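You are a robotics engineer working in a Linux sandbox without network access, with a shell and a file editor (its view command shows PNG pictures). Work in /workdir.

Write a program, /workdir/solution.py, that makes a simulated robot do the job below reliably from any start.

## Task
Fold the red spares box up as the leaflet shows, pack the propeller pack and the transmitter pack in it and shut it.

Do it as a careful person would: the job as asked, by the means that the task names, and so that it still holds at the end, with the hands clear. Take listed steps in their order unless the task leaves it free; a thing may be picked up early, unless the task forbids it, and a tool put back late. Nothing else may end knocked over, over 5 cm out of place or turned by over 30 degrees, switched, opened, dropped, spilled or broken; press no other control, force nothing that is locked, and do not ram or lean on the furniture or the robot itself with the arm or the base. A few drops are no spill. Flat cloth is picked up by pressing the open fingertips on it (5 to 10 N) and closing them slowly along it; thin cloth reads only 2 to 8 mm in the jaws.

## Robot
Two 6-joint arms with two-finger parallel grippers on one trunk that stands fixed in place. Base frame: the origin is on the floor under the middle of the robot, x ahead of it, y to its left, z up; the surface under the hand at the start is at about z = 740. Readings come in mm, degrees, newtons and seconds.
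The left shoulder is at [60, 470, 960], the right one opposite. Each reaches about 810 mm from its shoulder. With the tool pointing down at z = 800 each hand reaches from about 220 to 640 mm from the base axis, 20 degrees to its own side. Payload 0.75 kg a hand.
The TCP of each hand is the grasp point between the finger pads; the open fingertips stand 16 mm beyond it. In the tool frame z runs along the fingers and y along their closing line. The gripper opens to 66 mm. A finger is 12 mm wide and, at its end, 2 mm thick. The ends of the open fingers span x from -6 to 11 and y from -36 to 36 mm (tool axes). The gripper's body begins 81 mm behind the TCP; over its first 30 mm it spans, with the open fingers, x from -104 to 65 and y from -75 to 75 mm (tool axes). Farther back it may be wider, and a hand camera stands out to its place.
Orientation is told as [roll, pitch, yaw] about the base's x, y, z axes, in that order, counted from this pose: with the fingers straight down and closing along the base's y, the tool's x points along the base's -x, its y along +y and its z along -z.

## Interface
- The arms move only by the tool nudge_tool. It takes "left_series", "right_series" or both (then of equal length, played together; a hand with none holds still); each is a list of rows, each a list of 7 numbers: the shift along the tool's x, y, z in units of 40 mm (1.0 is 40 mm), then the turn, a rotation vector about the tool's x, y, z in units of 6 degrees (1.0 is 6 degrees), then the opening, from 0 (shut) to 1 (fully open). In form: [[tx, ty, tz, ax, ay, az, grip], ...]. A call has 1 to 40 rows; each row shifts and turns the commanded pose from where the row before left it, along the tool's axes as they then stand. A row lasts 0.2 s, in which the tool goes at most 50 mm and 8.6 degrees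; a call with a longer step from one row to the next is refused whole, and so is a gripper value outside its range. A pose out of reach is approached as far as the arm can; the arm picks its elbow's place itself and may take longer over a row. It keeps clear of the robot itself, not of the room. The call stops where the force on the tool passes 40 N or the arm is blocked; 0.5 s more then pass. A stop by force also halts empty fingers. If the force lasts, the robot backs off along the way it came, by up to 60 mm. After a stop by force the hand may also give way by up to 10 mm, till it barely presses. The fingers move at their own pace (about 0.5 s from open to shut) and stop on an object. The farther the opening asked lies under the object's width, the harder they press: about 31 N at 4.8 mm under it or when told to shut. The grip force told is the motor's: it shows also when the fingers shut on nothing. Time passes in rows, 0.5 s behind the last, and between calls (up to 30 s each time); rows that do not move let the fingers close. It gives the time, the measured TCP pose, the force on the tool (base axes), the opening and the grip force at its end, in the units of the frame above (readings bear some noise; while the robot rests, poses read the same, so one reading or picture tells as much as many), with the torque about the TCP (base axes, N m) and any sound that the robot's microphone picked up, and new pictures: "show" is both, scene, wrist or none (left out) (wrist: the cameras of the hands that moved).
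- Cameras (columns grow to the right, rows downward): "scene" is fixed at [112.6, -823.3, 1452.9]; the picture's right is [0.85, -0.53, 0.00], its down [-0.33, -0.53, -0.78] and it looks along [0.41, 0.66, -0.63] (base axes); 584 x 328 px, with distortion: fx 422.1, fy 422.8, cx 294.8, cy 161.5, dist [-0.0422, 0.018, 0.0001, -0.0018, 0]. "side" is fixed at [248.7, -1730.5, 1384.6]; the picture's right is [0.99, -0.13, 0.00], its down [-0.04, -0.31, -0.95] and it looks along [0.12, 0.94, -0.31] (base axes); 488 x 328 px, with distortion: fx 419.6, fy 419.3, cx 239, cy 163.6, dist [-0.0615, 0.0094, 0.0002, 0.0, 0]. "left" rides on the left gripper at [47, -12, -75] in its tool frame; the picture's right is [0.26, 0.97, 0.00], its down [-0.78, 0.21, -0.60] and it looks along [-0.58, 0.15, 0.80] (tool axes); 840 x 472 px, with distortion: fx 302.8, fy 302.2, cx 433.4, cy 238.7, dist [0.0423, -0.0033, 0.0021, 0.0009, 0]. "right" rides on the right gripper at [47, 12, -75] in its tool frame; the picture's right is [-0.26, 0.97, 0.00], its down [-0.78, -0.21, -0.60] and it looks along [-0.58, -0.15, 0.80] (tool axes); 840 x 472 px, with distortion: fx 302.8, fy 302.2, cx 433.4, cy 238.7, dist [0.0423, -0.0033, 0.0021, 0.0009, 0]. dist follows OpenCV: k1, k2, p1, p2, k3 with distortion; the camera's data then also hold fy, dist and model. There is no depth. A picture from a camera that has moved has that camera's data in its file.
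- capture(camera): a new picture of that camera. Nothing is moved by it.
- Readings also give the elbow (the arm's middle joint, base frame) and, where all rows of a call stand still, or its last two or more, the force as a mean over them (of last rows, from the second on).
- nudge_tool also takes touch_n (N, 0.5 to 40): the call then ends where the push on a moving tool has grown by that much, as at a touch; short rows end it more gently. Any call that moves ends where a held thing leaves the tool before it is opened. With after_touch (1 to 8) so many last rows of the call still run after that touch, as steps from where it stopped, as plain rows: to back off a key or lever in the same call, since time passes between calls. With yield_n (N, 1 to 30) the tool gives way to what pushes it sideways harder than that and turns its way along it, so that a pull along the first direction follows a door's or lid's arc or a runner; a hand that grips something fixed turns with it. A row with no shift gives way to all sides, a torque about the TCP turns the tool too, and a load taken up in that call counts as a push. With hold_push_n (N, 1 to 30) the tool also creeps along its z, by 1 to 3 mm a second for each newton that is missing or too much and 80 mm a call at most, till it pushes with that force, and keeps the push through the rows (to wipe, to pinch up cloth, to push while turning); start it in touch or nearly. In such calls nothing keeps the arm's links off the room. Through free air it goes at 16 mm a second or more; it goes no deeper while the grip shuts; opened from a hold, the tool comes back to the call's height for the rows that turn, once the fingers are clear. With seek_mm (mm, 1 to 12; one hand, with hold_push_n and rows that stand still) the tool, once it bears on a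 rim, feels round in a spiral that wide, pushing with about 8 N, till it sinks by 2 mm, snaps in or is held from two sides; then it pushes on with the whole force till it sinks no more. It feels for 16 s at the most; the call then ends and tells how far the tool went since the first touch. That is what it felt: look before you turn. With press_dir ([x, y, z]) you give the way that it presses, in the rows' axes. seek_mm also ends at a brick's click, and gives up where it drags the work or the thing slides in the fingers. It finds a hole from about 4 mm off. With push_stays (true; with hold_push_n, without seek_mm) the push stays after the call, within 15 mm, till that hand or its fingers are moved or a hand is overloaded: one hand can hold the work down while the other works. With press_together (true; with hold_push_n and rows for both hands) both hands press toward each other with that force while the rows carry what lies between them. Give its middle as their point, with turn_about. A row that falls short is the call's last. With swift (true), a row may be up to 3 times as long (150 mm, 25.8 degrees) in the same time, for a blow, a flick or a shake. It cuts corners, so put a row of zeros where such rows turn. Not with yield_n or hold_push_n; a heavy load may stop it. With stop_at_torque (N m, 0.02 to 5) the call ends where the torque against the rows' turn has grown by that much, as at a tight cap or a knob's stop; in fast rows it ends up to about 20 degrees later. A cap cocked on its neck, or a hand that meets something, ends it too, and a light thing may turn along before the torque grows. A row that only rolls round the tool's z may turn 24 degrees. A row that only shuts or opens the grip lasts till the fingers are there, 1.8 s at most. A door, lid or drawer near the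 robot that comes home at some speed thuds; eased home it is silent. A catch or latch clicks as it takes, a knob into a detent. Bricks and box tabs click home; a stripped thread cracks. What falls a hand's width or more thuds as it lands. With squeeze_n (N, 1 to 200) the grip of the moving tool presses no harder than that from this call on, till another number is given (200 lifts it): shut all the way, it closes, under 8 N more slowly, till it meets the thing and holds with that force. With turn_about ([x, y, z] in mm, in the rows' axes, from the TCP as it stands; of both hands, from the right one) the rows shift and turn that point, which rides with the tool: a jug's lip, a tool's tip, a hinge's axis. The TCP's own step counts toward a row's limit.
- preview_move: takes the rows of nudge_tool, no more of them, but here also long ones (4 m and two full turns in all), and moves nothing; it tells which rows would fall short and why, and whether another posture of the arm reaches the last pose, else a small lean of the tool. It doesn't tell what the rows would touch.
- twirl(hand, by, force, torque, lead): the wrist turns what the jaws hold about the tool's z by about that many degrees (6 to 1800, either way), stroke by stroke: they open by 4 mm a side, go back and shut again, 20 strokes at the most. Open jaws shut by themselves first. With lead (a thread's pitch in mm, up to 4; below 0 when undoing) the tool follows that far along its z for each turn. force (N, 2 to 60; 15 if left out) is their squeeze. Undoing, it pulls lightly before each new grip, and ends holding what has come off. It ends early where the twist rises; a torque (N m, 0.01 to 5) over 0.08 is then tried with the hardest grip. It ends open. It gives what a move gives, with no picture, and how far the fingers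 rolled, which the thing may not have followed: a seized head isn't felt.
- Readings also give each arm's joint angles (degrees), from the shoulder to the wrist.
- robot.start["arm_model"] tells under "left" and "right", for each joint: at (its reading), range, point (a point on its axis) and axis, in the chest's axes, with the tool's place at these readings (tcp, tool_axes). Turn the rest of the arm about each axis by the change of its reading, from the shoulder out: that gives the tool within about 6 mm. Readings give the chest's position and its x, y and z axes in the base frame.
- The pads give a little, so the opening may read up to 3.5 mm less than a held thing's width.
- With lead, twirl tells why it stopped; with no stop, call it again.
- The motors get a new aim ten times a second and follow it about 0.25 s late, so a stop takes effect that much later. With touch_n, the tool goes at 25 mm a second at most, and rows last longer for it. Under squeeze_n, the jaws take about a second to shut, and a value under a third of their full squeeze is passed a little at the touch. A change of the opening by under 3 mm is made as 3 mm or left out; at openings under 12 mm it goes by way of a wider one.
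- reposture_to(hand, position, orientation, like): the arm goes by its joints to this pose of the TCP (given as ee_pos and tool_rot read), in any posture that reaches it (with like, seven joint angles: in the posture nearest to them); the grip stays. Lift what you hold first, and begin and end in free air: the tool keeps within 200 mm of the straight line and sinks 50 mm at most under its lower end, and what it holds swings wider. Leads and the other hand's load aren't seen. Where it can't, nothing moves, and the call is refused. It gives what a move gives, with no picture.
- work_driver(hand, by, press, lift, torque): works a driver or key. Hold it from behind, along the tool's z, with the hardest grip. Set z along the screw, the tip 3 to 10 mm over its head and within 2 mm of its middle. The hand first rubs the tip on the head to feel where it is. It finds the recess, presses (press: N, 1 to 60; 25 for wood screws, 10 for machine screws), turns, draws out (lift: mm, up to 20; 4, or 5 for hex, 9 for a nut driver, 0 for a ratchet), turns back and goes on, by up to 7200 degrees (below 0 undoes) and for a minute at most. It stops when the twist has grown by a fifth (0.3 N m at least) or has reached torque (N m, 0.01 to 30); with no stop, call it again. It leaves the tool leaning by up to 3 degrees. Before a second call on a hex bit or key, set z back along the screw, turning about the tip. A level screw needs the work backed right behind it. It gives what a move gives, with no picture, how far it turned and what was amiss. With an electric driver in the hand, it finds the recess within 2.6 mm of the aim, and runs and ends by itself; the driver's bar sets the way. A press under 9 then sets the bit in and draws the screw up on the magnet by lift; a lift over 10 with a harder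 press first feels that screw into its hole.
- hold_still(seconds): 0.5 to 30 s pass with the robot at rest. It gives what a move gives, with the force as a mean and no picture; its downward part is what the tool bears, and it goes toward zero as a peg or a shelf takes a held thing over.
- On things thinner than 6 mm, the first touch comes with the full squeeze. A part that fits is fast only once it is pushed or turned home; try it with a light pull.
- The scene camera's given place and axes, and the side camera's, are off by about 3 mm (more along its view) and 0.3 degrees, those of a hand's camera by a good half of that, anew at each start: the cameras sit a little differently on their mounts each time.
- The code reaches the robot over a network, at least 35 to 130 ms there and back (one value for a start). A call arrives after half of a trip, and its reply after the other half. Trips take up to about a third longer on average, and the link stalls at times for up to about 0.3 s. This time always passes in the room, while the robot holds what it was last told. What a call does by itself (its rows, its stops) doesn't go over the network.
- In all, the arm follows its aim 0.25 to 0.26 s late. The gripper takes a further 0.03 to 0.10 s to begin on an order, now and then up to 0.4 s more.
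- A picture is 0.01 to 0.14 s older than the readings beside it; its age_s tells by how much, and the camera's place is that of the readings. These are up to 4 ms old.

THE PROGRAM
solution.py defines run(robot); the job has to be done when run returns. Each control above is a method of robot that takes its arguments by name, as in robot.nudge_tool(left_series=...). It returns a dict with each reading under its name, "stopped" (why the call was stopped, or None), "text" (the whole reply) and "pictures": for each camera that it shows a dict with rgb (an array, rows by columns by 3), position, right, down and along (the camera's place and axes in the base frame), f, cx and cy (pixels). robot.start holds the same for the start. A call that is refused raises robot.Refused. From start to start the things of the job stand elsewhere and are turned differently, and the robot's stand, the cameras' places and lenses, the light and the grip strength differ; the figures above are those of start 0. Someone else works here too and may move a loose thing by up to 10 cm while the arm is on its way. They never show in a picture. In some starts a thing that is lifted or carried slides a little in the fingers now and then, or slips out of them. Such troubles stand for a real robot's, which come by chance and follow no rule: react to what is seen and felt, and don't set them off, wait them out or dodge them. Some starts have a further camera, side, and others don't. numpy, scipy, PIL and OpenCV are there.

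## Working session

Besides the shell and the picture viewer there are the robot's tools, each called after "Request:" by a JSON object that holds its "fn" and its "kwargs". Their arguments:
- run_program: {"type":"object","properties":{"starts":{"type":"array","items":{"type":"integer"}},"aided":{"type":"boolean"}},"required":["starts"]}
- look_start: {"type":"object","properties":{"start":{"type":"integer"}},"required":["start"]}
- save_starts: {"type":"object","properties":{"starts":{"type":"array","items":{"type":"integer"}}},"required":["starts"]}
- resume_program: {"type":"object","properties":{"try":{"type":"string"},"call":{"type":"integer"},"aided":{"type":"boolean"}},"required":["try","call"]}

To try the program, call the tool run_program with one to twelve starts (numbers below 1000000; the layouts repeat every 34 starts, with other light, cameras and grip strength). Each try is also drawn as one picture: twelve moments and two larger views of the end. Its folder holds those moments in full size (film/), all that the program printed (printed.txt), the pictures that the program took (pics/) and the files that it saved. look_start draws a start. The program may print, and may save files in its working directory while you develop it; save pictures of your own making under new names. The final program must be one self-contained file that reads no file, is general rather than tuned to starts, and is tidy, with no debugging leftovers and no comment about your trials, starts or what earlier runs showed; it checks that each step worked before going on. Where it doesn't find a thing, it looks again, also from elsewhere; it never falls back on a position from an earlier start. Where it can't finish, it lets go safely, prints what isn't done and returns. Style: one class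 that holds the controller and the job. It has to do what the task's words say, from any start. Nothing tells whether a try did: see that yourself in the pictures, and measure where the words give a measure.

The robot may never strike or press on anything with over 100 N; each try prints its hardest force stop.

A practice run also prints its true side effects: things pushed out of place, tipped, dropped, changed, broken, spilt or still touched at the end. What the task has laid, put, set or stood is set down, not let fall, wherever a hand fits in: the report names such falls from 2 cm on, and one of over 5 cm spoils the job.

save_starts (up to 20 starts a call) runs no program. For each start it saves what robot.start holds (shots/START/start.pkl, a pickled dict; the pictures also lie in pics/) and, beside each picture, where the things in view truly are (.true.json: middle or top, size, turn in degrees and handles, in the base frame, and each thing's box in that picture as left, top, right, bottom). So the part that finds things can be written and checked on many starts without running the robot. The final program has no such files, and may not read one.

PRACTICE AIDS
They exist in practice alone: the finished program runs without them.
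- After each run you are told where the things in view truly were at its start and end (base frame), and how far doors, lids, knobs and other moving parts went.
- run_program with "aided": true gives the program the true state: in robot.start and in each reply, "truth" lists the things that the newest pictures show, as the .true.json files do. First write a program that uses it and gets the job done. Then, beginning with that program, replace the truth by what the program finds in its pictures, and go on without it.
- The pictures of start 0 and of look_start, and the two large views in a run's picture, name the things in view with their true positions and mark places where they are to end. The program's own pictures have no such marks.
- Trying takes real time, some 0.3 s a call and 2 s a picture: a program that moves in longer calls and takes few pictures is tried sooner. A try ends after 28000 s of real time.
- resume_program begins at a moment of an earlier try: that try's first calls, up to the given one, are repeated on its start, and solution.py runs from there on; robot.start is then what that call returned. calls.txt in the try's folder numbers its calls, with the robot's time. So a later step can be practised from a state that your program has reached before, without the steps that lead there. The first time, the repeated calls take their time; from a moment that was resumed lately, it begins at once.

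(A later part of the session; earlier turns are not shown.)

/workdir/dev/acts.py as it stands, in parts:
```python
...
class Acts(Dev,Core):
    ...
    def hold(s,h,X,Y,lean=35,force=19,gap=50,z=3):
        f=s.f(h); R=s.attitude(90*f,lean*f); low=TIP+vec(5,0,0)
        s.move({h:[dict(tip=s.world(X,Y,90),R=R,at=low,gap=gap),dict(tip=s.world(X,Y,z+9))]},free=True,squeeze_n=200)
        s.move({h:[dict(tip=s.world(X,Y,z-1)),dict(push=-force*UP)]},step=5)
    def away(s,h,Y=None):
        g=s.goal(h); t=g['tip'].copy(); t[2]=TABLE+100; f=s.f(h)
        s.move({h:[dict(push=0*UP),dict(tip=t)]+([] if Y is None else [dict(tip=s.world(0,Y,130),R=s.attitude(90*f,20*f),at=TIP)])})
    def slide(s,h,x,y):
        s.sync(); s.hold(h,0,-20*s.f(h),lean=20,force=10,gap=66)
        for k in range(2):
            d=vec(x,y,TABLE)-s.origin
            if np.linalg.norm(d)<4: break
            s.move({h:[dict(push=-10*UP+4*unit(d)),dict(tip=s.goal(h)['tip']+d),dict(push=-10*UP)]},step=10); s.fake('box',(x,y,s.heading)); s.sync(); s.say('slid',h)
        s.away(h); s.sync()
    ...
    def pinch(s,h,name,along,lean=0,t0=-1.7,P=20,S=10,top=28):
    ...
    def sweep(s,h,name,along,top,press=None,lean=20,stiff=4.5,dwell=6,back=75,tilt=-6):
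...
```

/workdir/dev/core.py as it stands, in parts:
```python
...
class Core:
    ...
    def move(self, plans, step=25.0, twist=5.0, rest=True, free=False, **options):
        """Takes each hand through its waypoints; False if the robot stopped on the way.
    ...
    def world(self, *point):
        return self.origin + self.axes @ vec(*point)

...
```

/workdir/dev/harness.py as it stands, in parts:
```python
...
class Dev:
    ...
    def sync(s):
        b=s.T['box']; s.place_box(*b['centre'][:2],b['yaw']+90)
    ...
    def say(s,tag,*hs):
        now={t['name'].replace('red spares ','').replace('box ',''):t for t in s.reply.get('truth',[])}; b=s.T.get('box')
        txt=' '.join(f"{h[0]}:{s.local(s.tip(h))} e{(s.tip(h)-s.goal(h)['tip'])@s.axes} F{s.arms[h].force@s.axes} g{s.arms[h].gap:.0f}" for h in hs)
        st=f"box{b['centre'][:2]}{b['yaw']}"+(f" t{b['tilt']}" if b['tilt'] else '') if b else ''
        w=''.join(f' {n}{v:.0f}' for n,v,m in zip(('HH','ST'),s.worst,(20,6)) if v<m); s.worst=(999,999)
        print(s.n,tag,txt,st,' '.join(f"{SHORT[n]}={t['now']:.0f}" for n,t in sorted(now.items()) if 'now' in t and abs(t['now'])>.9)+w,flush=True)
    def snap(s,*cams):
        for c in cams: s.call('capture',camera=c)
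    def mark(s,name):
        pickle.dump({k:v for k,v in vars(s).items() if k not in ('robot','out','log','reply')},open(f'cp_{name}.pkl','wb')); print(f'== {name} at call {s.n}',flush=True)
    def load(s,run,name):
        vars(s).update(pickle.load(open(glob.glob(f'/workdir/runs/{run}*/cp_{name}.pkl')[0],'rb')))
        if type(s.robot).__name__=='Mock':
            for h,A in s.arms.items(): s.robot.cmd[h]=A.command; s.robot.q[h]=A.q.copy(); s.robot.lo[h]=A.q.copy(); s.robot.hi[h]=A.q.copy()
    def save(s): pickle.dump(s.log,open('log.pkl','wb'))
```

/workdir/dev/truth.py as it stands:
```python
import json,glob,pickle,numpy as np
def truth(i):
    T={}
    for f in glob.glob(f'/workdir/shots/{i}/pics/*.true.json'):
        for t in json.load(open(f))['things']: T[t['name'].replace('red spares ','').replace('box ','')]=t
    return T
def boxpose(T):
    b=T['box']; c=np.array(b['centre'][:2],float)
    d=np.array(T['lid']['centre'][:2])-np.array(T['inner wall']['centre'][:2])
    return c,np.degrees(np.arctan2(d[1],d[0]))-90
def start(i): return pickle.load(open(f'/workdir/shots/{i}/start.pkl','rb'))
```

```bash
cd /workdir && ls && ls dev runs | head -100 && cat dev/core.py
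```

```text
dev
m.py
o.sh
pics
runs
shots
solution.py
start0
view
dev:
__pycache__
acts.py
cal17.pkl
core.py
ctl.py
ctl0.py
fitcal.py
flat.py
grid.py
harness.py
ident.py
ident2.py
kin.py
mock.py
top.py
truth.py

runs:
003_start17
004_start17
005_start17
006_start17
007_start17
008_start17
009_start17
010_start17
011_start17
012_start17
013_start17
014_start17
015_start17
016_start17
017_start10
017_start17
017_start3
018_start17
019_start17
020_start17
021_start17
022_start17
023_start17
024_start17
025_start17
026_start17
027_start17
028_start17
029_start17
030_start17
031_start17
032_start17
033_start17
034_start17
035_start17
036_start17
037_start17
038_start17
039_start17
040_start17
041_start17
042_start17
import numpy as np
import cv2
from types import SimpleNamespace
from scipy.spatial.transform import Rotation

HANDS = ('left', 'right')
SIGN = {'left': -1, 'right': 1}
TABLE = 740.0
UP = np.array([0.0, 0.0, 1.0])
DOWN_POSE = np.diag([-1.0, 1.0, -1.0])
PLAY = np.array([.13, .45, .39, .16, .22, .18])       # joint friction over stiffness, degrees
PLAY_LOADED = np.array([0, .08, 0, 0, 0, 0])          # its growth per N m of gravity load
SAG = np.array([0, .175, .085, .5, .6, .5])           # degrees per N m of gravity load
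STIFF = np.array([250, 265, 230, 60, 60, 30.0])       # joint stiffness, N m per radian
TIP = np.array([2.3, 0.0, 16.8])                      # middle of the fingertips, tool frame


def vec(*values):
    return np.array(values, float)


def unit(v):
    return v / np.linalg.norm(v)


def turn(vector):
    """Rotation matrix of a rotation vector in degrees."""
    return cv2.Rodrigues(np.radians(np.asarray(vector, float)))[0]


def turn_of(matrix):
    return np.degrees(Rotation.from_matrix(matrix).as_rotvec())


def about(axis, degrees):
    return turn(np.eye(3)[axis] * degrees)


def cos(degrees):
    return np.cos(np.radians(degrees))


def sin(degrees):
    return np.sin(np.radians(degrees))


def between(a, b, t):
    """The waypoint a share t of the way from a to b."""
    mixed = {key: a[key] + (b[key] - a[key]) * t for key in ('tip', 'at', 'gap', 'push')}
    return dict(mixed, R=a['R'] @ turn(turn_of(a['R'].T @ b['R']) * t))


def shoulder(hand):
    return vec(60, -470 * SIGN[hand], 960)


def forward(hand, q):
    """Tool position, tool axes, joint axes and points on them, for six joint angles."""
    s, base = SIGN[hand], shoulder(hand)
    a = about(2, s * q[0])
    b = a @ about(1, q[1])
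    c = b @ about(1, q[2] - 90)
    d = c @ about(0, s * q[3])
    e = d @ about(1, q[4])
    f = e @ about(0, s * q[5])
    elbow = base + b @ [60, 0, 300]
    wrist = elbow + c @ [300, 0, 0]
    axes = np.array([s * UP, a[:, 1], a[:, 1], s * c[:, 0], d[:, 1], s * e[:, 0]])
    return wrist + 199.8 * f[:, 0], f @ about(1, 90), axes, np.array([base, base, elbow, wrist, wrist, wrist])


def inverse(hand, p, R):
    """Joint angles (elbow up, wrist unflipped) for a tool pose; beyond reach the arm is stretched toward it."""
    s, w = SIGN[hand], p - 199.8 * R[:, 2] - shoulder(hand)
    upper, flat = np.hypot(60, 300), np.hypot(w[0], w[1])
    span = min(np.hypot(flat, w[2]), 603)
    rise = np.arctan2(w[2], flat) + np.arccos((upper ** 2 + span ** 2 - 300 ** 2) / (2 * upper * span))
    fore = np.degrees(np.arctan2(w[2] - upper * np.sin(rise), flat - upper * np.cos(rise)))
    q0 = np.degrees(np.arctan2(w[1], w[0]))
    q1 = 90 - np.degrees(rise + np.arctan2(60, 300))
    m = (about(2, q0) @ about(1, -fore)).T @ R @ about(1, -90)
    q3, q4, q5 = np.degrees([np.arctan2(m[1, 0], -m[2, 0]), np.arccos(np.clip(m[0, 0], -1, 1)),
                             np.arctan2(m[0, 1], m[0, 2])])
    return vec(s * q0, q1, 90 - q1 - fore, s * q3, q4, s * q5)


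class Core:
    def __init__(self, robot):
        self.robot = robot
        self.arms = {h: SimpleNamespace(offset=np.zeros(6), trim=np.zeros(3), push=np.zeros(3), at=TIP)
                     for h in HANDS}
        self.read(robot.start)
        for hand in HANDS:
            self.anchor(hand)
            self.arms[hand].grip = self.arms[hand].gap

    # ---- arms ----

    def call(self, control, **arguments):
        self.read(getattr(self.robot, control)(**arguments))
        return self.reply

    def read(self, reply):
        self.reply = reply
        for hand, arm in self.arms.items():
            if hand + '_ee_pos' in reply:
                axes = Rotation.from_euler('xyz', reply[hand + '_tool_rot'], degrees=True).as_matrix() @ DOWN_POSE
                arm.read = (np.array(reply[hand + '_ee_pos'], float), axes)
                arm.q = inverse(hand, *arm.read)
                arm.gap = reply[hand + '_finger_gap']
                arm.force = np.array(reply[hand + '_contact_force'], float)

    def anchor(self, hand):
        """Takes the pose as read for the commanded one, as it is at the start and after a stop."""
        arm = self.arms[hand]
        arm.command, arm.aim, arm.push, arm.heading = arm.read, arm.q.copy(), np.zeros(3), np.zeros(6)

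    def pose(self, hand):
        arm = self.arms[hand]
        return forward(hand, arm.q + arm.offset)[:2]

    def tip(self, hand):
        p, R = self.pose(hand)
        return p + R @ self.arms[hand].at

    def goal(self, hand):
        arm = self.arms[hand]
        p, R = forward(hand, arm.aim + arm.offset)[:2]
        return dict(tip=p + R @ arm.at, R=R, at=arm.at, gap=arm.grip, push=arm.push)

    def command_for(self, hand, q, heading, push, at):
        """The pose to command so that soft, sticky joints come to rest at q and exert push."""
        p, R, axes, points = forward(hand, q)
        torque = np.einsum('ij,ij->i', axes, np.cross(p + R @ at - points, push)) / 1000
        links = [(1, .8, (points[1] + points[2]) / 2), (2, .77, .45 * points[2] + .55 * points[3]),
                 (5, .97, points[3] + 98 * R[:, 2] - 9 * R[:, 0])]
        load = sum(np.einsum('ij,ij->i', axes, np.cross(centre - points, -9.81e-3 * mass * UP)) * (np.arange(6) <= last)
                   for last, mass, centre in links)
        play = PLAY + PLAY_LOADED * np.abs(load)
        p, R = forward(hand, q - SAG * load + heading * play + np.degrees(torque / STIFF))[:2]
        return p + self.arms[hand].trim, R

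    def aim(self, hand, goal, moving=True):
        arm = self.arms[hand]
        q = inverse(hand, goal['tip'] - goal['R'] @ goal['at'], goal['R']) - arm.offset
        weight = np.clip(np.abs(q - arm.aim) / 0.04, 0, 1)
        arm.heading = arm.heading * (1 - weight) + weight * np.sign(q - arm.aim)
        arm.aim, arm.grip, arm.push, arm.at = q, goal['gap'], goal['push'], goal['at']
        return self.command_for(hand, q, arm.heading * moving, arm.push, arm.at)

    def add_rows(self, rows, commands):
        """Appends the rows that take each hand to its new commanded pose."""
        steps = {h: (p - self.arms[h].command[0], turn_of(self.arms[h].command[1].T @ R)) for h, (p, R) in commands.items()}
        count = 1 + int(max(max(np.linalg.norm(shift) / 48, np.linalg.norm(twist) / 8.3) for shift, twist in steps.values()))
        for hand, (shift, twist) in steps.items():
            arm = self.arms[hand]
            for k in range(count):
                R = arm.command[1] @ turn(twist * k / count)
                rows[hand].append([*(R.T @ shift / count / 40).tolist(), *(twist / count / 6).tolist(),
                                   float(np.clip(arm.grip / 66, 0, 1))])
            arm.command = commands[hand]

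    def move(self, plans, step=25.0, twist=5.0, rest=True, free=False, **options):
        """Takes each hand through its waypoints; False if the robot stopped on the way.

        A waypoint sets any of: tip (where the point `at` of the tool is to be), R (tool axes), gap (opening)
        and push (the force to exert). With free, the remaining error trims the sag model.
        """
        plans = {h: p if isinstance(p, list) else [p] for h, p in plans.items()}
        now = {h: self.goal(h) for h in plans}
        rows = {h: [] for h in plans}
        for k in range(max(map(len, plans.values()))):
            then = {h: {**now[h], **(plans[h][k] if k < len(plans[h]) else {})} for h in plans}
            count = 1
            for h in plans:
                a, b = now[h], then[h]
                count = max(count, np.linalg.norm(b['tip'] - a['tip']) / step, np.linalg.norm(b['push'] - a['push']) / 4,
                            np.linalg.norm(turn_of(a['R'].T @ b['R'])) / twist)
            for t in np.linspace(0, 1, int(np.ceil(count)) + 1)[1:]:
                self.add_rows(rows, {h: self.aim(h, between(now[h], then[h], t)) for h in plans})
            now = then
        for moving in (True, True, False) if rest else ():
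            self.add_rows(rows, {h: self.aim(h, now[h], moving) for h in plans})
        for k in range(0, len(rows[h]), 40):
            if self.call('nudge_tool', **{h + '_series': rows[h][k:k + 40] for h in plans}, **options)['stopped']:
                for h in HANDS:
                    self.anchor(h)
                return False
        for h in plans if free else ():
            self.arms[h].trim += np.clip(0.4 * (now[h]['tip'] - self.tip(h)), -1.5, 1.5)
        return True

    def jump(self, hand, tip, R):
        """Goes to a pose in free air by the joints, which also makes the commanded pose known exactly."""
        arm = self.arms[hand]
        q = inverse(hand, tip - R @ TIP, R) - arm.offset
        p, Q = self.command_for(hand, q, 0, np.zeros(3), TIP)
        self.call('reposture_to', hand=hand, position=p.tolist(), like=[*q[:2].tolist(), 0.0, *q[2:].tolist()],
                  orientation=Rotation.from_matrix(Q @ DOWN_POSE).as_euler('xyz', degrees=True).tolist())
        arm.command, arm.aim, arm.push, arm.heading, arm.at = (p, Q), q, np.zeros(3), np.zeros(6), TIP

    # ---- the box's frame: X toward the robot, Y toward the lid, Z up from the table ----

    def place_box(self, x, y, heading):
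        """heading: direction of the lid from the base, degrees about the vertical."""
        along = vec(cos(heading), sin(heading), 0)
        self.front, self.back = ('left', 'right') if along[1] < 0 else ('right', 'left')
        self.origin, self.heading = vec(x, y, TABLE), heading
        self.axes = np.column_stack([np.cross(along, UP) * -np.sign(along[1]), along, UP])

    def world(self, *point):
        return self.origin + self.axes @ vec(*point)

    def local(self, point):
        return (point - self.origin) @ self.axes

    def attitude(self, facing, lean=0.0, tilt=0.0):
        """Tool axes: the camera looks toward `facing` (degrees from X); the fingers lean toward +Y and tilt toward +X."""
        m = self.axes @ about(1, -tilt) @ about(0, lean) @ about(2, facing)
        x, z = -m[:, 0], -m[:, 2]
        return np.column_stack([x, np.cross(z, x), z])

    def finger(self, R, toward, gap):
        """The inner edge of the tip of the finger on the side `toward` (world), in the tool frame."""
        return TIP + vec(0, np.sign(R[:, 1] @ toward) * gap / 2, 0)
```

```bash
cd /workdir && cat dev/acts.py dev/harness.py && cat /tmp/wings.py
```

```text
from harness import *
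CREASES={'rs':((86.5,0),(1,0),51.2),'ls':((-86.5,0),(-1,0),51.2),'iw':((0,-139.4),(0,-1),48.1),
         'rw':((82,0),(1,0),43.5),'lw':((-82,0),(-1,0),43.5),'fl':((0,285.6),(0,1),43.9)}
class Acts(Dev,Core):
    def G(s,h): return f"{s.arms[h].gap:.1f}/{s.reply[h+'_grip_force']}"
    def cal(s):
        s.arms['right'].offset=vec(0.18,0.7,-1.05,-1.22,1.43,1.84); s.arms['left'].offset=vec(-1.3,-0.81,0.9,3.93,-0.41,2.3)
    def f(s,h): return 1 if h==s.front else -1
    def hold(s,h,X,Y,lean=35,force=19,gap=50,z=3):
        f=s.f(h); R=s.attitude(90*f,lean*f); low=TIP+vec(5,0,0)
        s.move({h:[dict(tip=s.world(X,Y,90),R=R,at=low,gap=gap),dict(tip=s.world(X,Y,z+9))]},free=True,squeeze_n=200)
        s.move({h:[dict(tip=s.world(X,Y,z-1)),dict(push=-force*UP)]},step=5)
    def away(s,h,Y=None):
        g=s.goal(h); t=g['tip'].copy(); t[2]=TABLE+100; f=s.f(h)
        s.move({h:[dict(push=0*UP),dict(tip=t)]+([] if Y is None else [dict(tip=s.world(0,Y,130),R=s.attitude(90*f,20*f),at=TIP)])})
    def slide(s,h,x,y):
        s.sync(); s.hold(h,0,-20*s.f(h),lean=20,force=10,gap=66)
        for k in range(2):
            d=vec(x,y,TABLE)-s.origin
            if np.linalg.norm(d)<4: break
            s.move({h:[dict(push=-10*UP+4*unit(d)),dict(tip=s.goal(h)['tip']+d),dict(push=-10*UP)]},step=10); s.fake('box',(x,y,s.heading)); s.sync(); s.say('slid',h)
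        s.away(h); s.sync()
    def frame(s,h,name,along,lean):
        (X,Y),(a,b),L=CREASES[name]; f=s.f(h)
        n=s.axes@vec(a,b,0); O=lambda r,z:s.world(X+a*r+abs(b)*along,Y+b*r+abs(a)*along,z)
        A=(lambda t:s.attitude(90*f,lean*f,t*a)) if a else (lambda t:s.attitude(180,t*b))
        return n,O,A,L
    def pinch(s,h,name,along,lean=0,t0=-1.7,P=20,S=10,top=28):
        n,O,A,L=s.frame(h,name,along,lean); low=vec(5 if lean>3 else 0,0,0)
        out=lambda g:s.finger(A(0),n,g)+low; inn=lambda g:s.finger(A(0),-n,g)+low
        s.move({h:[dict(tip=O(L+5,75),R=A(-5),at=out(66),gap=66),dict(tip=O(L+5,6))]},free=True,squeeze_n=200)
        s.move({h:[dict(tip=O(L+5,-2)),dict(push=-1*UP)]},step=4,rest=False)
        z=s.local(s.tip(h))[2]
        s.move({h:[dict(tip=O(L-2,z)),dict(R=A(t0),push=-P*UP)]},step=3); s.sync()
        s.move({h:dict(gap=L+3,at=out(64),tip=O(L,z))},squeeze_n=S); o=f'{s.n} pinch {name} z{z:.1f} grip {s.G(h)} {s.ang(name)}'
        real=s.arms[h].gap; I=O(L-real,z+2.8)
        s.move({h:[dict(tip=I,at=inn(real),R=A(t0+1),gap=L+1),dict(R=A(top))]},twist=3,rest=False); o+=f' | {s.G(h)} {s.ang(name)}'
        s.regrip(h,inn(s.arms[h].gap)); I=s.goal(h)['tip']
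        s.move({h:[dict(push=-2*UP),dict(gap=66,at=inn(66),push=0*UP),{},dict(tip=I+12*UP+3*n),dict(tip=O(L+8,45),at=out(66),R=A(0))]},squeeze_n=200); s.sync()
        s.fake(name,15); s.tell(o,name)
    def regrip(s,h,at):
        s.arms[h].at=at; s.arms[h].grip=s.arms[h].gap
    def tell(s,o,*names):
        w=''.join(f' {n}{v:.0f}' for n,v,m in zip(('HH','ST'),s.worst,(20,6)) if v<m); s.worst=(999,999)
        print(o,'rest',*[s.ang(n) for n in names],s.T['box']['centre'][:2],s.T['box']['yaw'],w,flush=True)
    def other(s,h): return s.back if h==s.front else s.front
    def arc(s,h,name,along,lean):
        n,O,A,L=s.frame(h,name,along,lean); H=O(0,1.4)
        return n,A,L,(lambda th,r,t=1.4: H+r*(n*cos(th)+UP*sin(th))+t*(n*sin(th)-UP*cos(th))),(lambda th:UP*cos(th)-n*sin(th))
    def both(s,h,ws,held=19,**k): s.move({h:ws,s.other(h):[dict(push=-held*UP-w['push']*vec(1,1,0)) for w in ws]},step=8,**k)
    def sweep(s,h,name,along,top,press=None,lean=20,stiff=4.5,dwell=6,back=75,tilt=-6):
        n,A,L,P,T=s.arc(h,name,along,lean); R=A(tilt); th0=s.ang(name); ramp=lambda v,a,b:float(np.clip((v-a)/(b-a),0,1))
        def W(th,load=1):
            g=60-30*ramp(th,40,90); e=P(th,L-1-3*ramp(th,th0,th0+15)-6*ramp(th,70,100))-12*UP*(1-ramp(th,70,100)); e[2]=max(e[2],TABLE+3)
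            F=stiff*ramp(th,th0-10,135)+((press-stiff)*ramp(th,135,top) if press else 0)
            return dict(tip=e,gap=g,at=s.finger(R,n,g),R=R,push=load*F*T(th+np.interp(th,[120,150,180],[0,15,0])))
        w=W(th0,0); out=9+14*ramp(th0,20,60); s.move({h:[dict(w,tip=w['tip']+out*n+30*UP),dict(tip=w['tip']+out*n)]},free=True)
        o=f'{s.n} sweep {name}'
        s.both(h,[W(t) for t in np.linspace(th0,top,int((top-th0)/7)+2)]); o+=f' {top}:{s.ang(name)}'
        if press:
            w=W(top)
            for k in range(3):
                high=(s.tip(h)-w['tip'])[2]
                if high<1.5: break
                w['push']=w['push']-.6*min(high,5)*UP; s.both(h,[w]); o+=f' +{high:.1f}:{s.ang(name)}'
            s.call('hold_still',seconds=dwell); o+=f' e{(s.tip(h)-w["tip"])@s.axes} {s.ang(name)}'
        w=W(back,0); s.both(h,[W(t,.4*(t>130)) for t in np.linspace(top,back,8)[1:]]+[dict(w,tip=w['tip']+8*n+45*UP)]); s.sync()
        s.fake(name,top*.55); s.tell(o,name)
    def ear(s,h,sx,lean=0,dwell=6,top=142,flip=False,r=46,z=33):
        f=s.f(h); sy=-f; side='rs' if sx>0 else 'ls'; name=side[0]+('fe' if sy<0 else 'be'); sg=max(s.ang(side),60)
        X=86.5+45/np.tan(np.radians(sg))
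        def W(ph,X=86.5):
            return dict(tip=s.world(sx*(X-r*sin(ph)),sy*(78.2+r*cos(ph)),z),at=TIP,R=s.attitude(90*f+sx*sy*ph+180*flip))
        p0=-15; w=W(p0,X); s.move({h:[dict(w,tip=w['tip']+55*UP,gap=60),w]},free=True,squeeze_n=200); o=f'{s.n} ear {name}'
        s.move({h:[dict(gap=0),{},{},W(p0)]}); o+=f' grip {s.G(h)}'
        for a,b in ((p0,50),(50,100),(100,top)):
            s.move({h:[W(t) for t in np.linspace(a,b,int((b-a)/7)+2)]},step=10,twist=7,rest=b==top); o+=f' {b}:{s.ang(name)}/{s.ang(side)} {s.G(h)}'
        if dwell: s.call('hold_still',seconds=dwell)
        s.move({h:[W(t) for t in np.linspace(top,85,9)]+[dict(gap=24),{},dict(tip=W(85)['tip']+55*UP)]},twist=7); s.sync()
        s.fake(name,85); s.tell(o,name,side)
    def angs(s,*ns): return '/'.join(f'{s.ang(n):.0f}' for n in ns)
    def chain(s,h,path,names,tag,Y0=-81.5,X=0,toward=1,**opt):
        for p in path:
            if p=='dwell': s.call('hold_still',seconds=5); continue
            if p=='snap': s.snap('scene'); continue
            y,z,lean,g,fy,fz=(*p,0,0)[:6]; R=s.attitude(180,lean)
            s.move({h:dict(tip=s.world(X,Y0+y,z),R=R,gap=g,at=s.finger(R,toward*s.axes[:,1],g),push=s.axes@vec(0,fy,fz))},step=7,twist=3,rest=False,**opt)
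            print(' ',s.n,tag,p[:4],s.angs(*names),'e',(s.tip(h)-s.goal(h)['tip'])@s.axes,s.G(h),s.local(vec(*s.T['box']['centre']))[:2])
"""dev mixin: truth, logging, checkpoints, clearance"""
import sys,pickle,os,glob
from core import *
from scipy.spatial import cKDTree
np.set_printoptions(suppress=True,precision=1,linewidth=220)
def boxpts(x,y,z,d=6):
    g=[np.linspace(a,b,max(2,int(abs(b-a)/d)+1)) for a,b in (x,y,z)]; P=np.stack(np.meshgrid(*g,indexing='ij'),-1); m=np.ones(P.shape[:3],bool); m[1:-1,1:-1,1:-1]=False
    return P[m]
BODY={h:np.vstack([boxpts((-22,22),(-76,76),(-70,-82)),boxpts((-32,28),(-76,76),(-82,-100)),boxpts((-35,20),(-20,20),(-100,-125)),boxpts((-100,-60),(-27,27),(-88,-128)),boxpts((-60,-35),(-15,15),(-105,-122)),
      boxpts((20,62),(SIGN[h]*2,SIGN[h]*22),(-67,-86)),boxpts((-35,32),(-33,33),(-125,-225))]) for h in HANDS}
def fingerpts(g):
    out=[]
    for z in np.arange(16.8,-70,-4):
        f=lambda v:np.interp(-z,[-16.8,35,50,70],v); x0,x1,y0,y1=f([-2.8,-23,-28,-20]),f([7.3,22,28,20]),f([0,4,5,6]),f([1.3,24,27,27])
        for s in (1,-1): out.append(boxpts((x0,x1),(s*(g/2+y0),s*(g/2+y1)),(z,z),4))
    return np.unique(np.vstack(out),axis=0)
_F={}
def cloud(h,q,g):
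    p,R,ax,pt=forward(h,q); g=int(round(g))
    if g not in _F: _F[g]=fingerpts(g)
    d=unit(pt[3]-pt[2]); a=unit(np.cross(d,UP)); b=np.cross(d,a)
    fore=np.array([pt[2]+d*t+(a*cos(w)+b*sin(w))*(38 if t>200 else 30) for t in range(0,301,10) for w in range(0,360,30)])
    return p+_F[g]@R.T,np.vstack([p+BODY[h]@R.T,fore])
SHORT={'right side':'rs','left side':'ls','right front ear':'rfe','left front ear':'lfe','right back ear':'rbe','left back ear':'lbe','front wall':'fw','wall top':'wt','inner wall':'iw','back wall':'bw','lid':'lid','right lid wing':'rw','left lid wing':'lw','lid flap':'fl'}
class Abort(Exception): pass
def guarded(f):
    def run(robot):
        try: f(robot)
        except Abort: pass
    return run
class Dev:
    def __init__(s,robot):
        s.T={}; s.n=0; s.log=[]; s.worst=(999,999); s.out=open('o.txt','w'); sys.stdout=s.out
        super().__init__(robot)
    def read(s,r):
        super().read(r)
        for t in [] if s.n and type(s.robot).__name__=='Mock' else r.get('truth',[]): s.T[t['name'].replace('red spares ','').replace('box ','')]=t
        for k in r:
            if 'reach' in k or s.n and k not in s.robot.start and k not in ('truth','taken') and 'stopped' not in k and 'mean' not in k and 'allow' not in k: print('   !',s.n,k[:30],str(r[k])[:150])
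        if r.get('stopped'): print('   ! STOP',s.n,r['stopped'])
        if getattr(s,'strict',True) and s.n and (r.get('stopped') and 'held thing' not in r['stopped'] or any('reach' in k for k in r)): s.say('abort',*HANDS); s.save(); raise Abort
    def call(s,control,**a):
        s.n+=1; r=super().call(control,**a)
        s.log.append((s.n,control,{h:dict(vars(A)) for h,A in s.arms.items()}))
        if control!='capture':
            c={h:np.vstack(cloud(h,A.q+A.offset,A.gap)) for h,A in s.arms.items()}
            d=cKDTree(c['left']).query(c['right'],distance_upper_bound=60)[0].min(); P=np.vstack(list(c.values())); st=np.hypot(np.maximum(P[:,0]-180,0),np.maximum(P[:,2]-833,0)).min()
            s.worst=(min(s.worst[0],d),min(s.worst[1],st))
        return r
    def sync(s):
        b=s.T['box']; s.place_box(*b['centre'][:2],b['yaw']+90)
    def fake(s,n,v):
        if type(s.robot).__name__=='Mock':
            if n=='box': s.T['box']['centre'][:2]=v[:2]; s.T['box']['yaw']=v[2]-90
            else: s.T[{v:k for k,v in SHORT.items()}[n]]['now']=v
    def ang(s,n):
        return s.T[{v:k for k,v in SHORT.items()}[n]].get('now',0)
    def say(s,tag,*hs):
        now={t['name'].replace('red spares ','').replace('box ',''):t for t in s.reply.get('truth',[])}; b=s.T.get('box')
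        txt=' '.join(f"{h[0]}:{s.local(s.tip(h))} e{(s.tip(h)-s.goal(h)['tip'])@s.axes} F{s.arms[h].force@s.axes} g{s.arms[h].gap:.0f}" for h in hs)
        st=f"box{b['centre'][:2]}{b['yaw']}"+(f" t{b['tilt']}" if b['tilt'] else '') if b else ''
        w=''.join(f' {n}{v:.0f}' for n,v,m in zip(('HH','ST'),s.worst,(20,6)) if v<m); s.worst=(999,999)
        print(s.n,tag,txt,st,' '.join(f"{SHORT[n]}={t['now']:.0f}" for n,t in sorted(now.items()) if 'now' in t and abs(t['now'])>.9)+w,flush=True)
    def snap(s,*cams):
        for c in cams: s.call('capture',camera=c)
    def mark(s,name):
        pickle.dump({k:v for k,v in vars(s).items() if k not in ('robot','out','log','reply')},open(f'cp_{name}.pkl','wb')); print(f'== {name} at call {s.n}',flush=True)
    def load(s,run,name):
        vars(s).update(pickle.load(open(glob.glob(f'/workdir/runs/{run}*/cp_{name}.pkl')[0],'rb')))
        if type(s.robot).__name__=='Mock':
            for h,A in s.arms.items(): s.robot.cmd[h]=A.command; s.robot.q[h]=A.q.copy(); s.robot.lo[h]=A.q.copy(); s.robot.hi[h]=A.q.copy()
    def save(s): pickle.dump(s.log,open('log.pkl','wb'))
import sys; sys.path.insert(0,'/workdir/dev')
from acts import *
@guarded
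def run(robot):
    s=Acts(robot); s.load('039','rolled'); F,B=s.front,s.back
    N=('fw','wt','iw','rs','ls','rfe','lfe')
    R=s.attitude(90,15); s.move({F:[dict(tip=s.world(0,-76,90),R=R,gap=40,at=TIP),dict(tip=s.world(0,-76,60))]},free=True)
    for f in (6,12,20):
        s.move({F:[dict(tip=s.world(0,-76,54)),dict(push=-f*UP)]},step=4); print(f,s.angs(*N),s.local(s.tip(F)))
    s.away(F,-170); print(s.angs(*N))
    s.slide(B,380,50); s.mark('A')
    for name in ('lw','rw'):
        s.pinch(B,name,228,lean=8); s.hold(F,0,158,force=16); s.sync(); s.sweep(B,name,235,105,back=60,stiff=5); s.sweep(B,name,235,160,6,back=90,stiff=5); s.away(F,-60); s.away(B); s.mark(name)
    s.pinch(B,'fl',0); s.hold(F,0,158,force=16); s.sync(); s.sweep(B,'fl',0,105,back=60,stiff=5,tilt=-20); s.sweep(B,'fl',0,174,7,back=100,stiff=5,tilt=-25); s.away(F,-60); s.away(B)
    s.sync(); s.snap('scene'); s.say('end'); s.mark('flap'); s.save()
```

```bash
cd /workdir && cat runs/038_start17/solution.py && cat runs/042_start17/solution.py && cat dev/mock.py && cat o.sh m.py && ls runs/042_start17 runs/042_start17/film
```

```text
import sys; sys.path.insert(0,'/workdir/dev')
from acts import *
@guarded
def run(robot):
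    s=Acts(robot); s.sync(); s.cal(); F,B=s.front,s.back
    s.jump(F,s.world(0,-200,150),s.attitude(90,25)); s.jump(B,s.world(0,100,150),s.attitude(-90,-25))
    s.slide(B,385,-80)
    for name in ('ls','rs'):
        if name=='rs': s.slide(B,396,-80)
        s.pinch(B,name,50,lean=8); s.hold(F,0,-55); s.sync(); s.sweep(B,name,48,105,back=60); s.sweep(B,name,48,152,12,back=88); s.away(F,-170); s.away(B); s.mark(name)
    s.slide(B,370,-20)
    s.hold(F,0,-122,lean=36,force=14); s.sync()
    s.ear(B,-1,top=149); s.ear(B,1,flip=True,top=149)
    s.away(F,-170); s.away(B,150); s.mark('back')
    s.hold(B,0,122,lean=36,force=14); s.sync()
    s.ear(F,-1,top=152); s.ear(F,1,flip=True,top=152)
    s.away(F,-200); s.away(B,150); s.snap('scene'); s.say('end'); s.mark('ears')
    for k in range(3):
        s.pinch(F,'iw',0,top=42); print(s.angs('fw','wt','iw'))
        if s.ang('wt')+s.ang('iw')>11: break
    s.hold(B,0,38,lean=24,force=16,gap=8); s.sync(); s.mark('iw')
    N=('fw','wt','iw','rs','ls','rfe','lfe')
    R=s.attitude(180,45); s.move({F:[dict(tip=s.world(0,-200,40),R=R,gap=0,at=TIP),dict(tip=s.world(0,-198,4))]},free=True)
    s.chain(F,[(-106,4,45,0),(-98,17,45,0),(-80,34,45,0,1,1),(-61,50,45,0,1,1),(-42,70,45,0,1,1),(-22,86,42,0,1,0),(0,94,36,0,1,0),(18,88,30,20,1,-1),(29,77,24,44,1,-2),(33,66,18,46,0,-3)],N,'up'); s.say('x',B); s.mark('fw')
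    s.move({B:[dict(push=0*UP),dict(tip=s.world(0,50,70)),dict(tip=s.world(0,170,120))]}); s.say('x')
    s.chain(F,[(33,56,12,42,0,-4),(32,46,6,38,0,-4),(28,36,2,33,0,-4),'snap',(21,28,0,25,0,-3),(13,23,0,16,0,-2),'snap',(8,22,0,9,0,-4),(5,22,0,0,0,-6),(5,22,0,0,0,-12),'snap'],N,'roll')
    s.move({F:[dict(push=0*UP),dict(gap=66,at=TIP,tip=s.world(0,-60,30)),{},{},dict(tip=s.world(0,-60,90))]}); s.move({F:dict(tip=s.world(0,-150,130))}); s.sync(); s.snap('scene',F,B); s.say('end'); s.mark('rolled'); s.save()
import sys; sys.path.insert(0,'/workdir/dev')
from acts import *
@guarded
def run(robot):
    s=Acts(robot); s.load('038','fw'); F,B=s.front,s.back
    N=('fw','wt','iw','rs','ls','rfe','lfe')
    def grip(g,n=4,**k):
        s.call('nudge_tool',**{F+'_series':[[0,0,0,0,0,0,g/66]]*n},**k); s.arms[F].grip=g; s.sync(); print('grip',g,k,s.angs(*N),s.G(F),s.local(s.pose(F)[0]+s.pose(F)[1]@TIP))
    s.move({B:[dict(push=0*UP),dict(tip=s.world(0,50,70)),dict(tip=s.world(0,170,120))]}); s.sync()
    s.chain(F,[(35,56,12,44,0,-4),(36,46,6,41,0,-4),(35,34,0,39,0,-4),(31,23,-3,36,0,-3),(31,21,-3,36,0,0)],N,'roll')
    grip(0,squeeze_n=200); grip(0,squeeze_n=12); grip(0,8,squeeze_n=6); grip(0,8,squeeze_n=3); grip(0,squeeze_n=200)
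    s.arms[F].at=TIP
    for lean in (-8,-13,-18):
        s.move({F:dict(R=s.attitude(180,lean))},twist=2); print(lean,s.angs(*N),s.G(F),s.T['box'].get('tilt'))
    grip(50)
    s.move({F:[dict(tip=s.goal(F)['tip']+70*UP)]}); s.move({F:dict(tip=s.world(0,-150,130),R=s.attitude(90,20))}); s.sync(); s.call('hold_still',seconds=5); s.snap('scene')
    s.say('end'); s.mark('rolled'); s.save()
import sys,os,runpy,pickle; sys.path.insert(0,'/workdir/dev')
from kin import *
from truth import truth,start
import json,glob
class Mock:
    class Refused(Exception): pass
    def __init__(s,i):
        s.start=start(i); s.start['truth']=[t for f in glob.glob(f'/workdir/shots/{i}/pics/*.true.json') for t in json.load(open(f))['things']]
        s.cmd={h:pose_of(s.start,h) for h in SG}; s.g={h:66 for h in SG}; s.q={h:q_of(s.start,h) for h in SG}; s.t=0; s.far=[]; s.lo={h:s.q[h].copy() for h in SG}; s.hi={h:s.q[h].copy() for h in SG}
    def reply(s):
        r=dict(s.start); r['stopped']=None; r['t']=s.t
        for h in SG:
            p,R=fk(h,s.q[h]); q=s.q[h]; r[h+'_ee_pos']=list(p); r[h+'_tool_rot']=list(rpy_of(R)); r[h+'_joint angles']=[q[0],q[1],0,*q[2:]]; r[h+'_finger_gap']=s.g[h]
            r[h+'_contact_force']=[0,0,0]
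        return r
    def nudge_tool(s,**a):
        for h in SG:
            rows=a.get(h+'_series') or []; assert len(rows)<=40
            for w in rows:
                w=np.array(w); assert np.linalg.norm(w[:3])*40<=50 and np.linalg.norm(w[3:6])*6<=8.6 and 0<=w[6]<=1,w
                p,R=s.cmd[h]; s.cmd[h]=(p+R@w[:3]*40,R@rv(w[3:6]*6)); s.g[h]=w[6]*66
                q=ik(h,*s.cmd[h],s.q[h])
                if q is None: s.far.append((s.t,h,s.cmd[h][0].round()))
                else: s.q[h]=q; s.lo[h]=np.minimum(s.lo[h],q); s.hi[h]=np.maximum(s.hi[h],q)
        s.t+=1; return s.reply()
    def capture(s,camera): return s.reply()
    def preview_move(s,**a): return {"text":""}
    def hold_still(s,seconds): return s.reply()
    def reposture_to(s,hand,position,orientation,like=None):
        s.cmd[hand]=(np.array(position),rot_of(orientation)); s.q[hand]=ik(hand,*s.cmd[hand],None if like is None else np.array(like[:2]+like[3:])); return s.reply()
if __name__=='__main__':
    os.makedirs('/tmp/mock',exist_ok=True); os.chdir('/tmp/mock'); m=Mock(int(sys.argv[1]))
    runpy.run_path(sys.argv[2] if len(sys.argv)>2 else '/workdir/solution.py')['run'](m)
    if m.far: print('OUT OF REACH',len(m.far),m.far[0],m.far[-1],file=sys.stderr)
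    for h in SG: print('ok',h,np.round(m.lo[h]),np.round(m.hi[h]),file=sys.stderr)
#!/bin/bash
cat $(ls -d /workdir/runs/* | tail -1)/o.txt | cut -c1-${1:-200}
#!/usr/bin/env python3
"""m.py out cols scale files[:x0,y0,x1,y1]..."""
import sys,cv2,numpy as np
out,cols,sc=sys.argv[1],int(sys.argv[2]),float(sys.argv[3]); ims=[]
for f in sys.argv[4:]:
    crop=None
    if ':' in f: f,c=f.split(':'); crop=list(map(int,c.split(',')))
    im=cv2.imread(f)
    if crop: im=im[crop[1]:crop[3],crop[0]:crop[2]]
    im=cv2.resize(im,None,fx=sc,fy=sc,interpolation=cv2.INTER_CUBIC if sc>1 else cv2.INTER_AREA)
    cv2.putText(im,f.split('/')[-1][:-4],(4,14),0,.45,(0,255,255),1); ims.append(im)
H=max(i.shape[0] for i in ims); W=max(i.shape[1] for i in ims); rows=-(-len(ims)//cols)
M=np.zeros((rows*H,cols*W,3),np.uint8)
for k,i in enumerate(ims): M[k//cols*H:k//cols*H+i.shape[0],k%cols*W:k%cols*W+i.shape[1]]=i
cv2.imwrite('/workdir/view/'+out+'.png',M)
runs/042_start17:
calls.txt
cp_rolled.pkl
film
film.png
log.pkl
o.txt
pics
printed.txt
solution.py

runs/042_start17/film:
00_334s.png
01_334s.png
02_352s.png
03_352s.png
04_352s.png
05_374s.png
06_374s.png
07_374s.png
08_374s.png
09_374s.png
10_374s.png
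11_374s.png
```

View /workdir/start0/pics/000_scene.png

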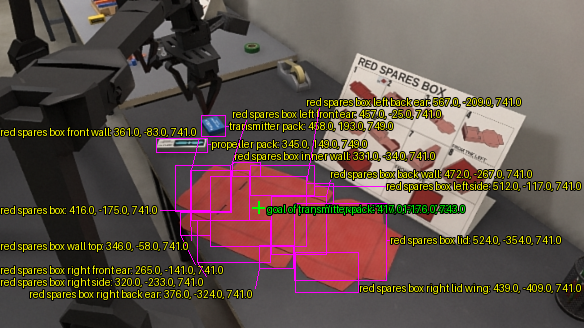

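```bash
cd /workdir && cat > solution.py <<'E'
import sys; sys.path.insert(0,'/workdir/dev')
from acts import *
@guarded
def run(robot):
    s=Acts(robot); s.load('042','rolled'); F,B=s.front,s.back
    N=('fw','wt','iw','rs','ls','rfe','lfe')
    s.move({F:dict(tip=s.world(0,-170,130))})
    s.slide(B,380,50); s.mark('A')
    for name in ('lw','rw'):
        s.pinch(B,name,228,lean=8); s.hold(F,0,158,force=16); s.sync(); s.sweep(B,name,235,105,back=60,stiff=5); s.sweep(B,name,235,160,6,back=90,stiff=5); s.away(F,-60); s.away(B); s.mark(name)
    s.pinch(B,'fl',0); s.hold(F,0,158,force=16); s.sync(); s.sweep(B,'fl',0,105,back=60,stiff=5,tilt=-20); s.mark('fl1'); s.sweep(B,'fl',0,174,7,back=100,stiff=5,tilt=-25); s.away(F,-60); s.away(B)
    s.sync(); s.snap('scene'); s.say('end'); s.mark('flap'); s.save()
E
python3 dev/mock.py 17 2>&1 | tail -4; grep 'HH[0-9]*\|ST[0-9]*' /tmp/mock/o.txt; tail -3 runs/042_start17/calls.txt
```

```text
ok left [ 42.  16.  53.  15.  36. -62.] [ 57.  63. 103.  28.  49. -48.]
ok right [  19.    4.   63.  -37.   10. -110.] [ 53.  54. 136.  64.  67.  54.]
137 pinch lw z-2.5 grip 46.5/0.0 0.0 | 44.5/0.0 0.0 rest 15 [380, 50] -178.0  HH3
142 sweep lw 105:15 rest 57.75000000000001 [380, 50] -178.0  HH20
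145 sweep lw 160:57.75000000000001 e[ 4.8  2.2 -1.3] 57.75000000000001 rest 88.0 [380, 50] -178.0  HH12
162 sweep rw 160:57.75000000000001 e[ 1.1  2.7 -2.1] 57.75000000000001 rest 88.0 [380, 50] -178.0  HH14
126 368.0 s nudge_tool
127 373.6 s hold_still
128 373.6 s capture
```

```bash
cd /workdir && sed -i 's/s.world(0,-170,130)/s.world(0,-260,130)/' solution.py && python3 dev/mock.py 17 2>&1 | tail -4; grep 'HH[0-9]*\|ST[0-9]*' /tmp/mock/o.txt
```

```text
ok left [ 31.   7.  53.  15.  36. -76.] [ 57.  63. 116.  28.  49. -48.]
ok right [  19.    4.   63.  -37.   10. -110.] [ 53.  54. 136.  64.  67.  54.]
142 sweep lw 105:15 rest 57.75000000000001 [380, 50] -178.0  HH20
145 sweep lw 160:57.75000000000001 e[ 4.8  2.2 -1.3] 57.75000000000001 rest 88.0 [380, 50] -178.0  HH12
162 sweep rw 160:57.75000000000001 e[ 1.1  2.7 -2.1] 57.75000000000001 rest 88.0 [380, 50] -178.0  HH14
```

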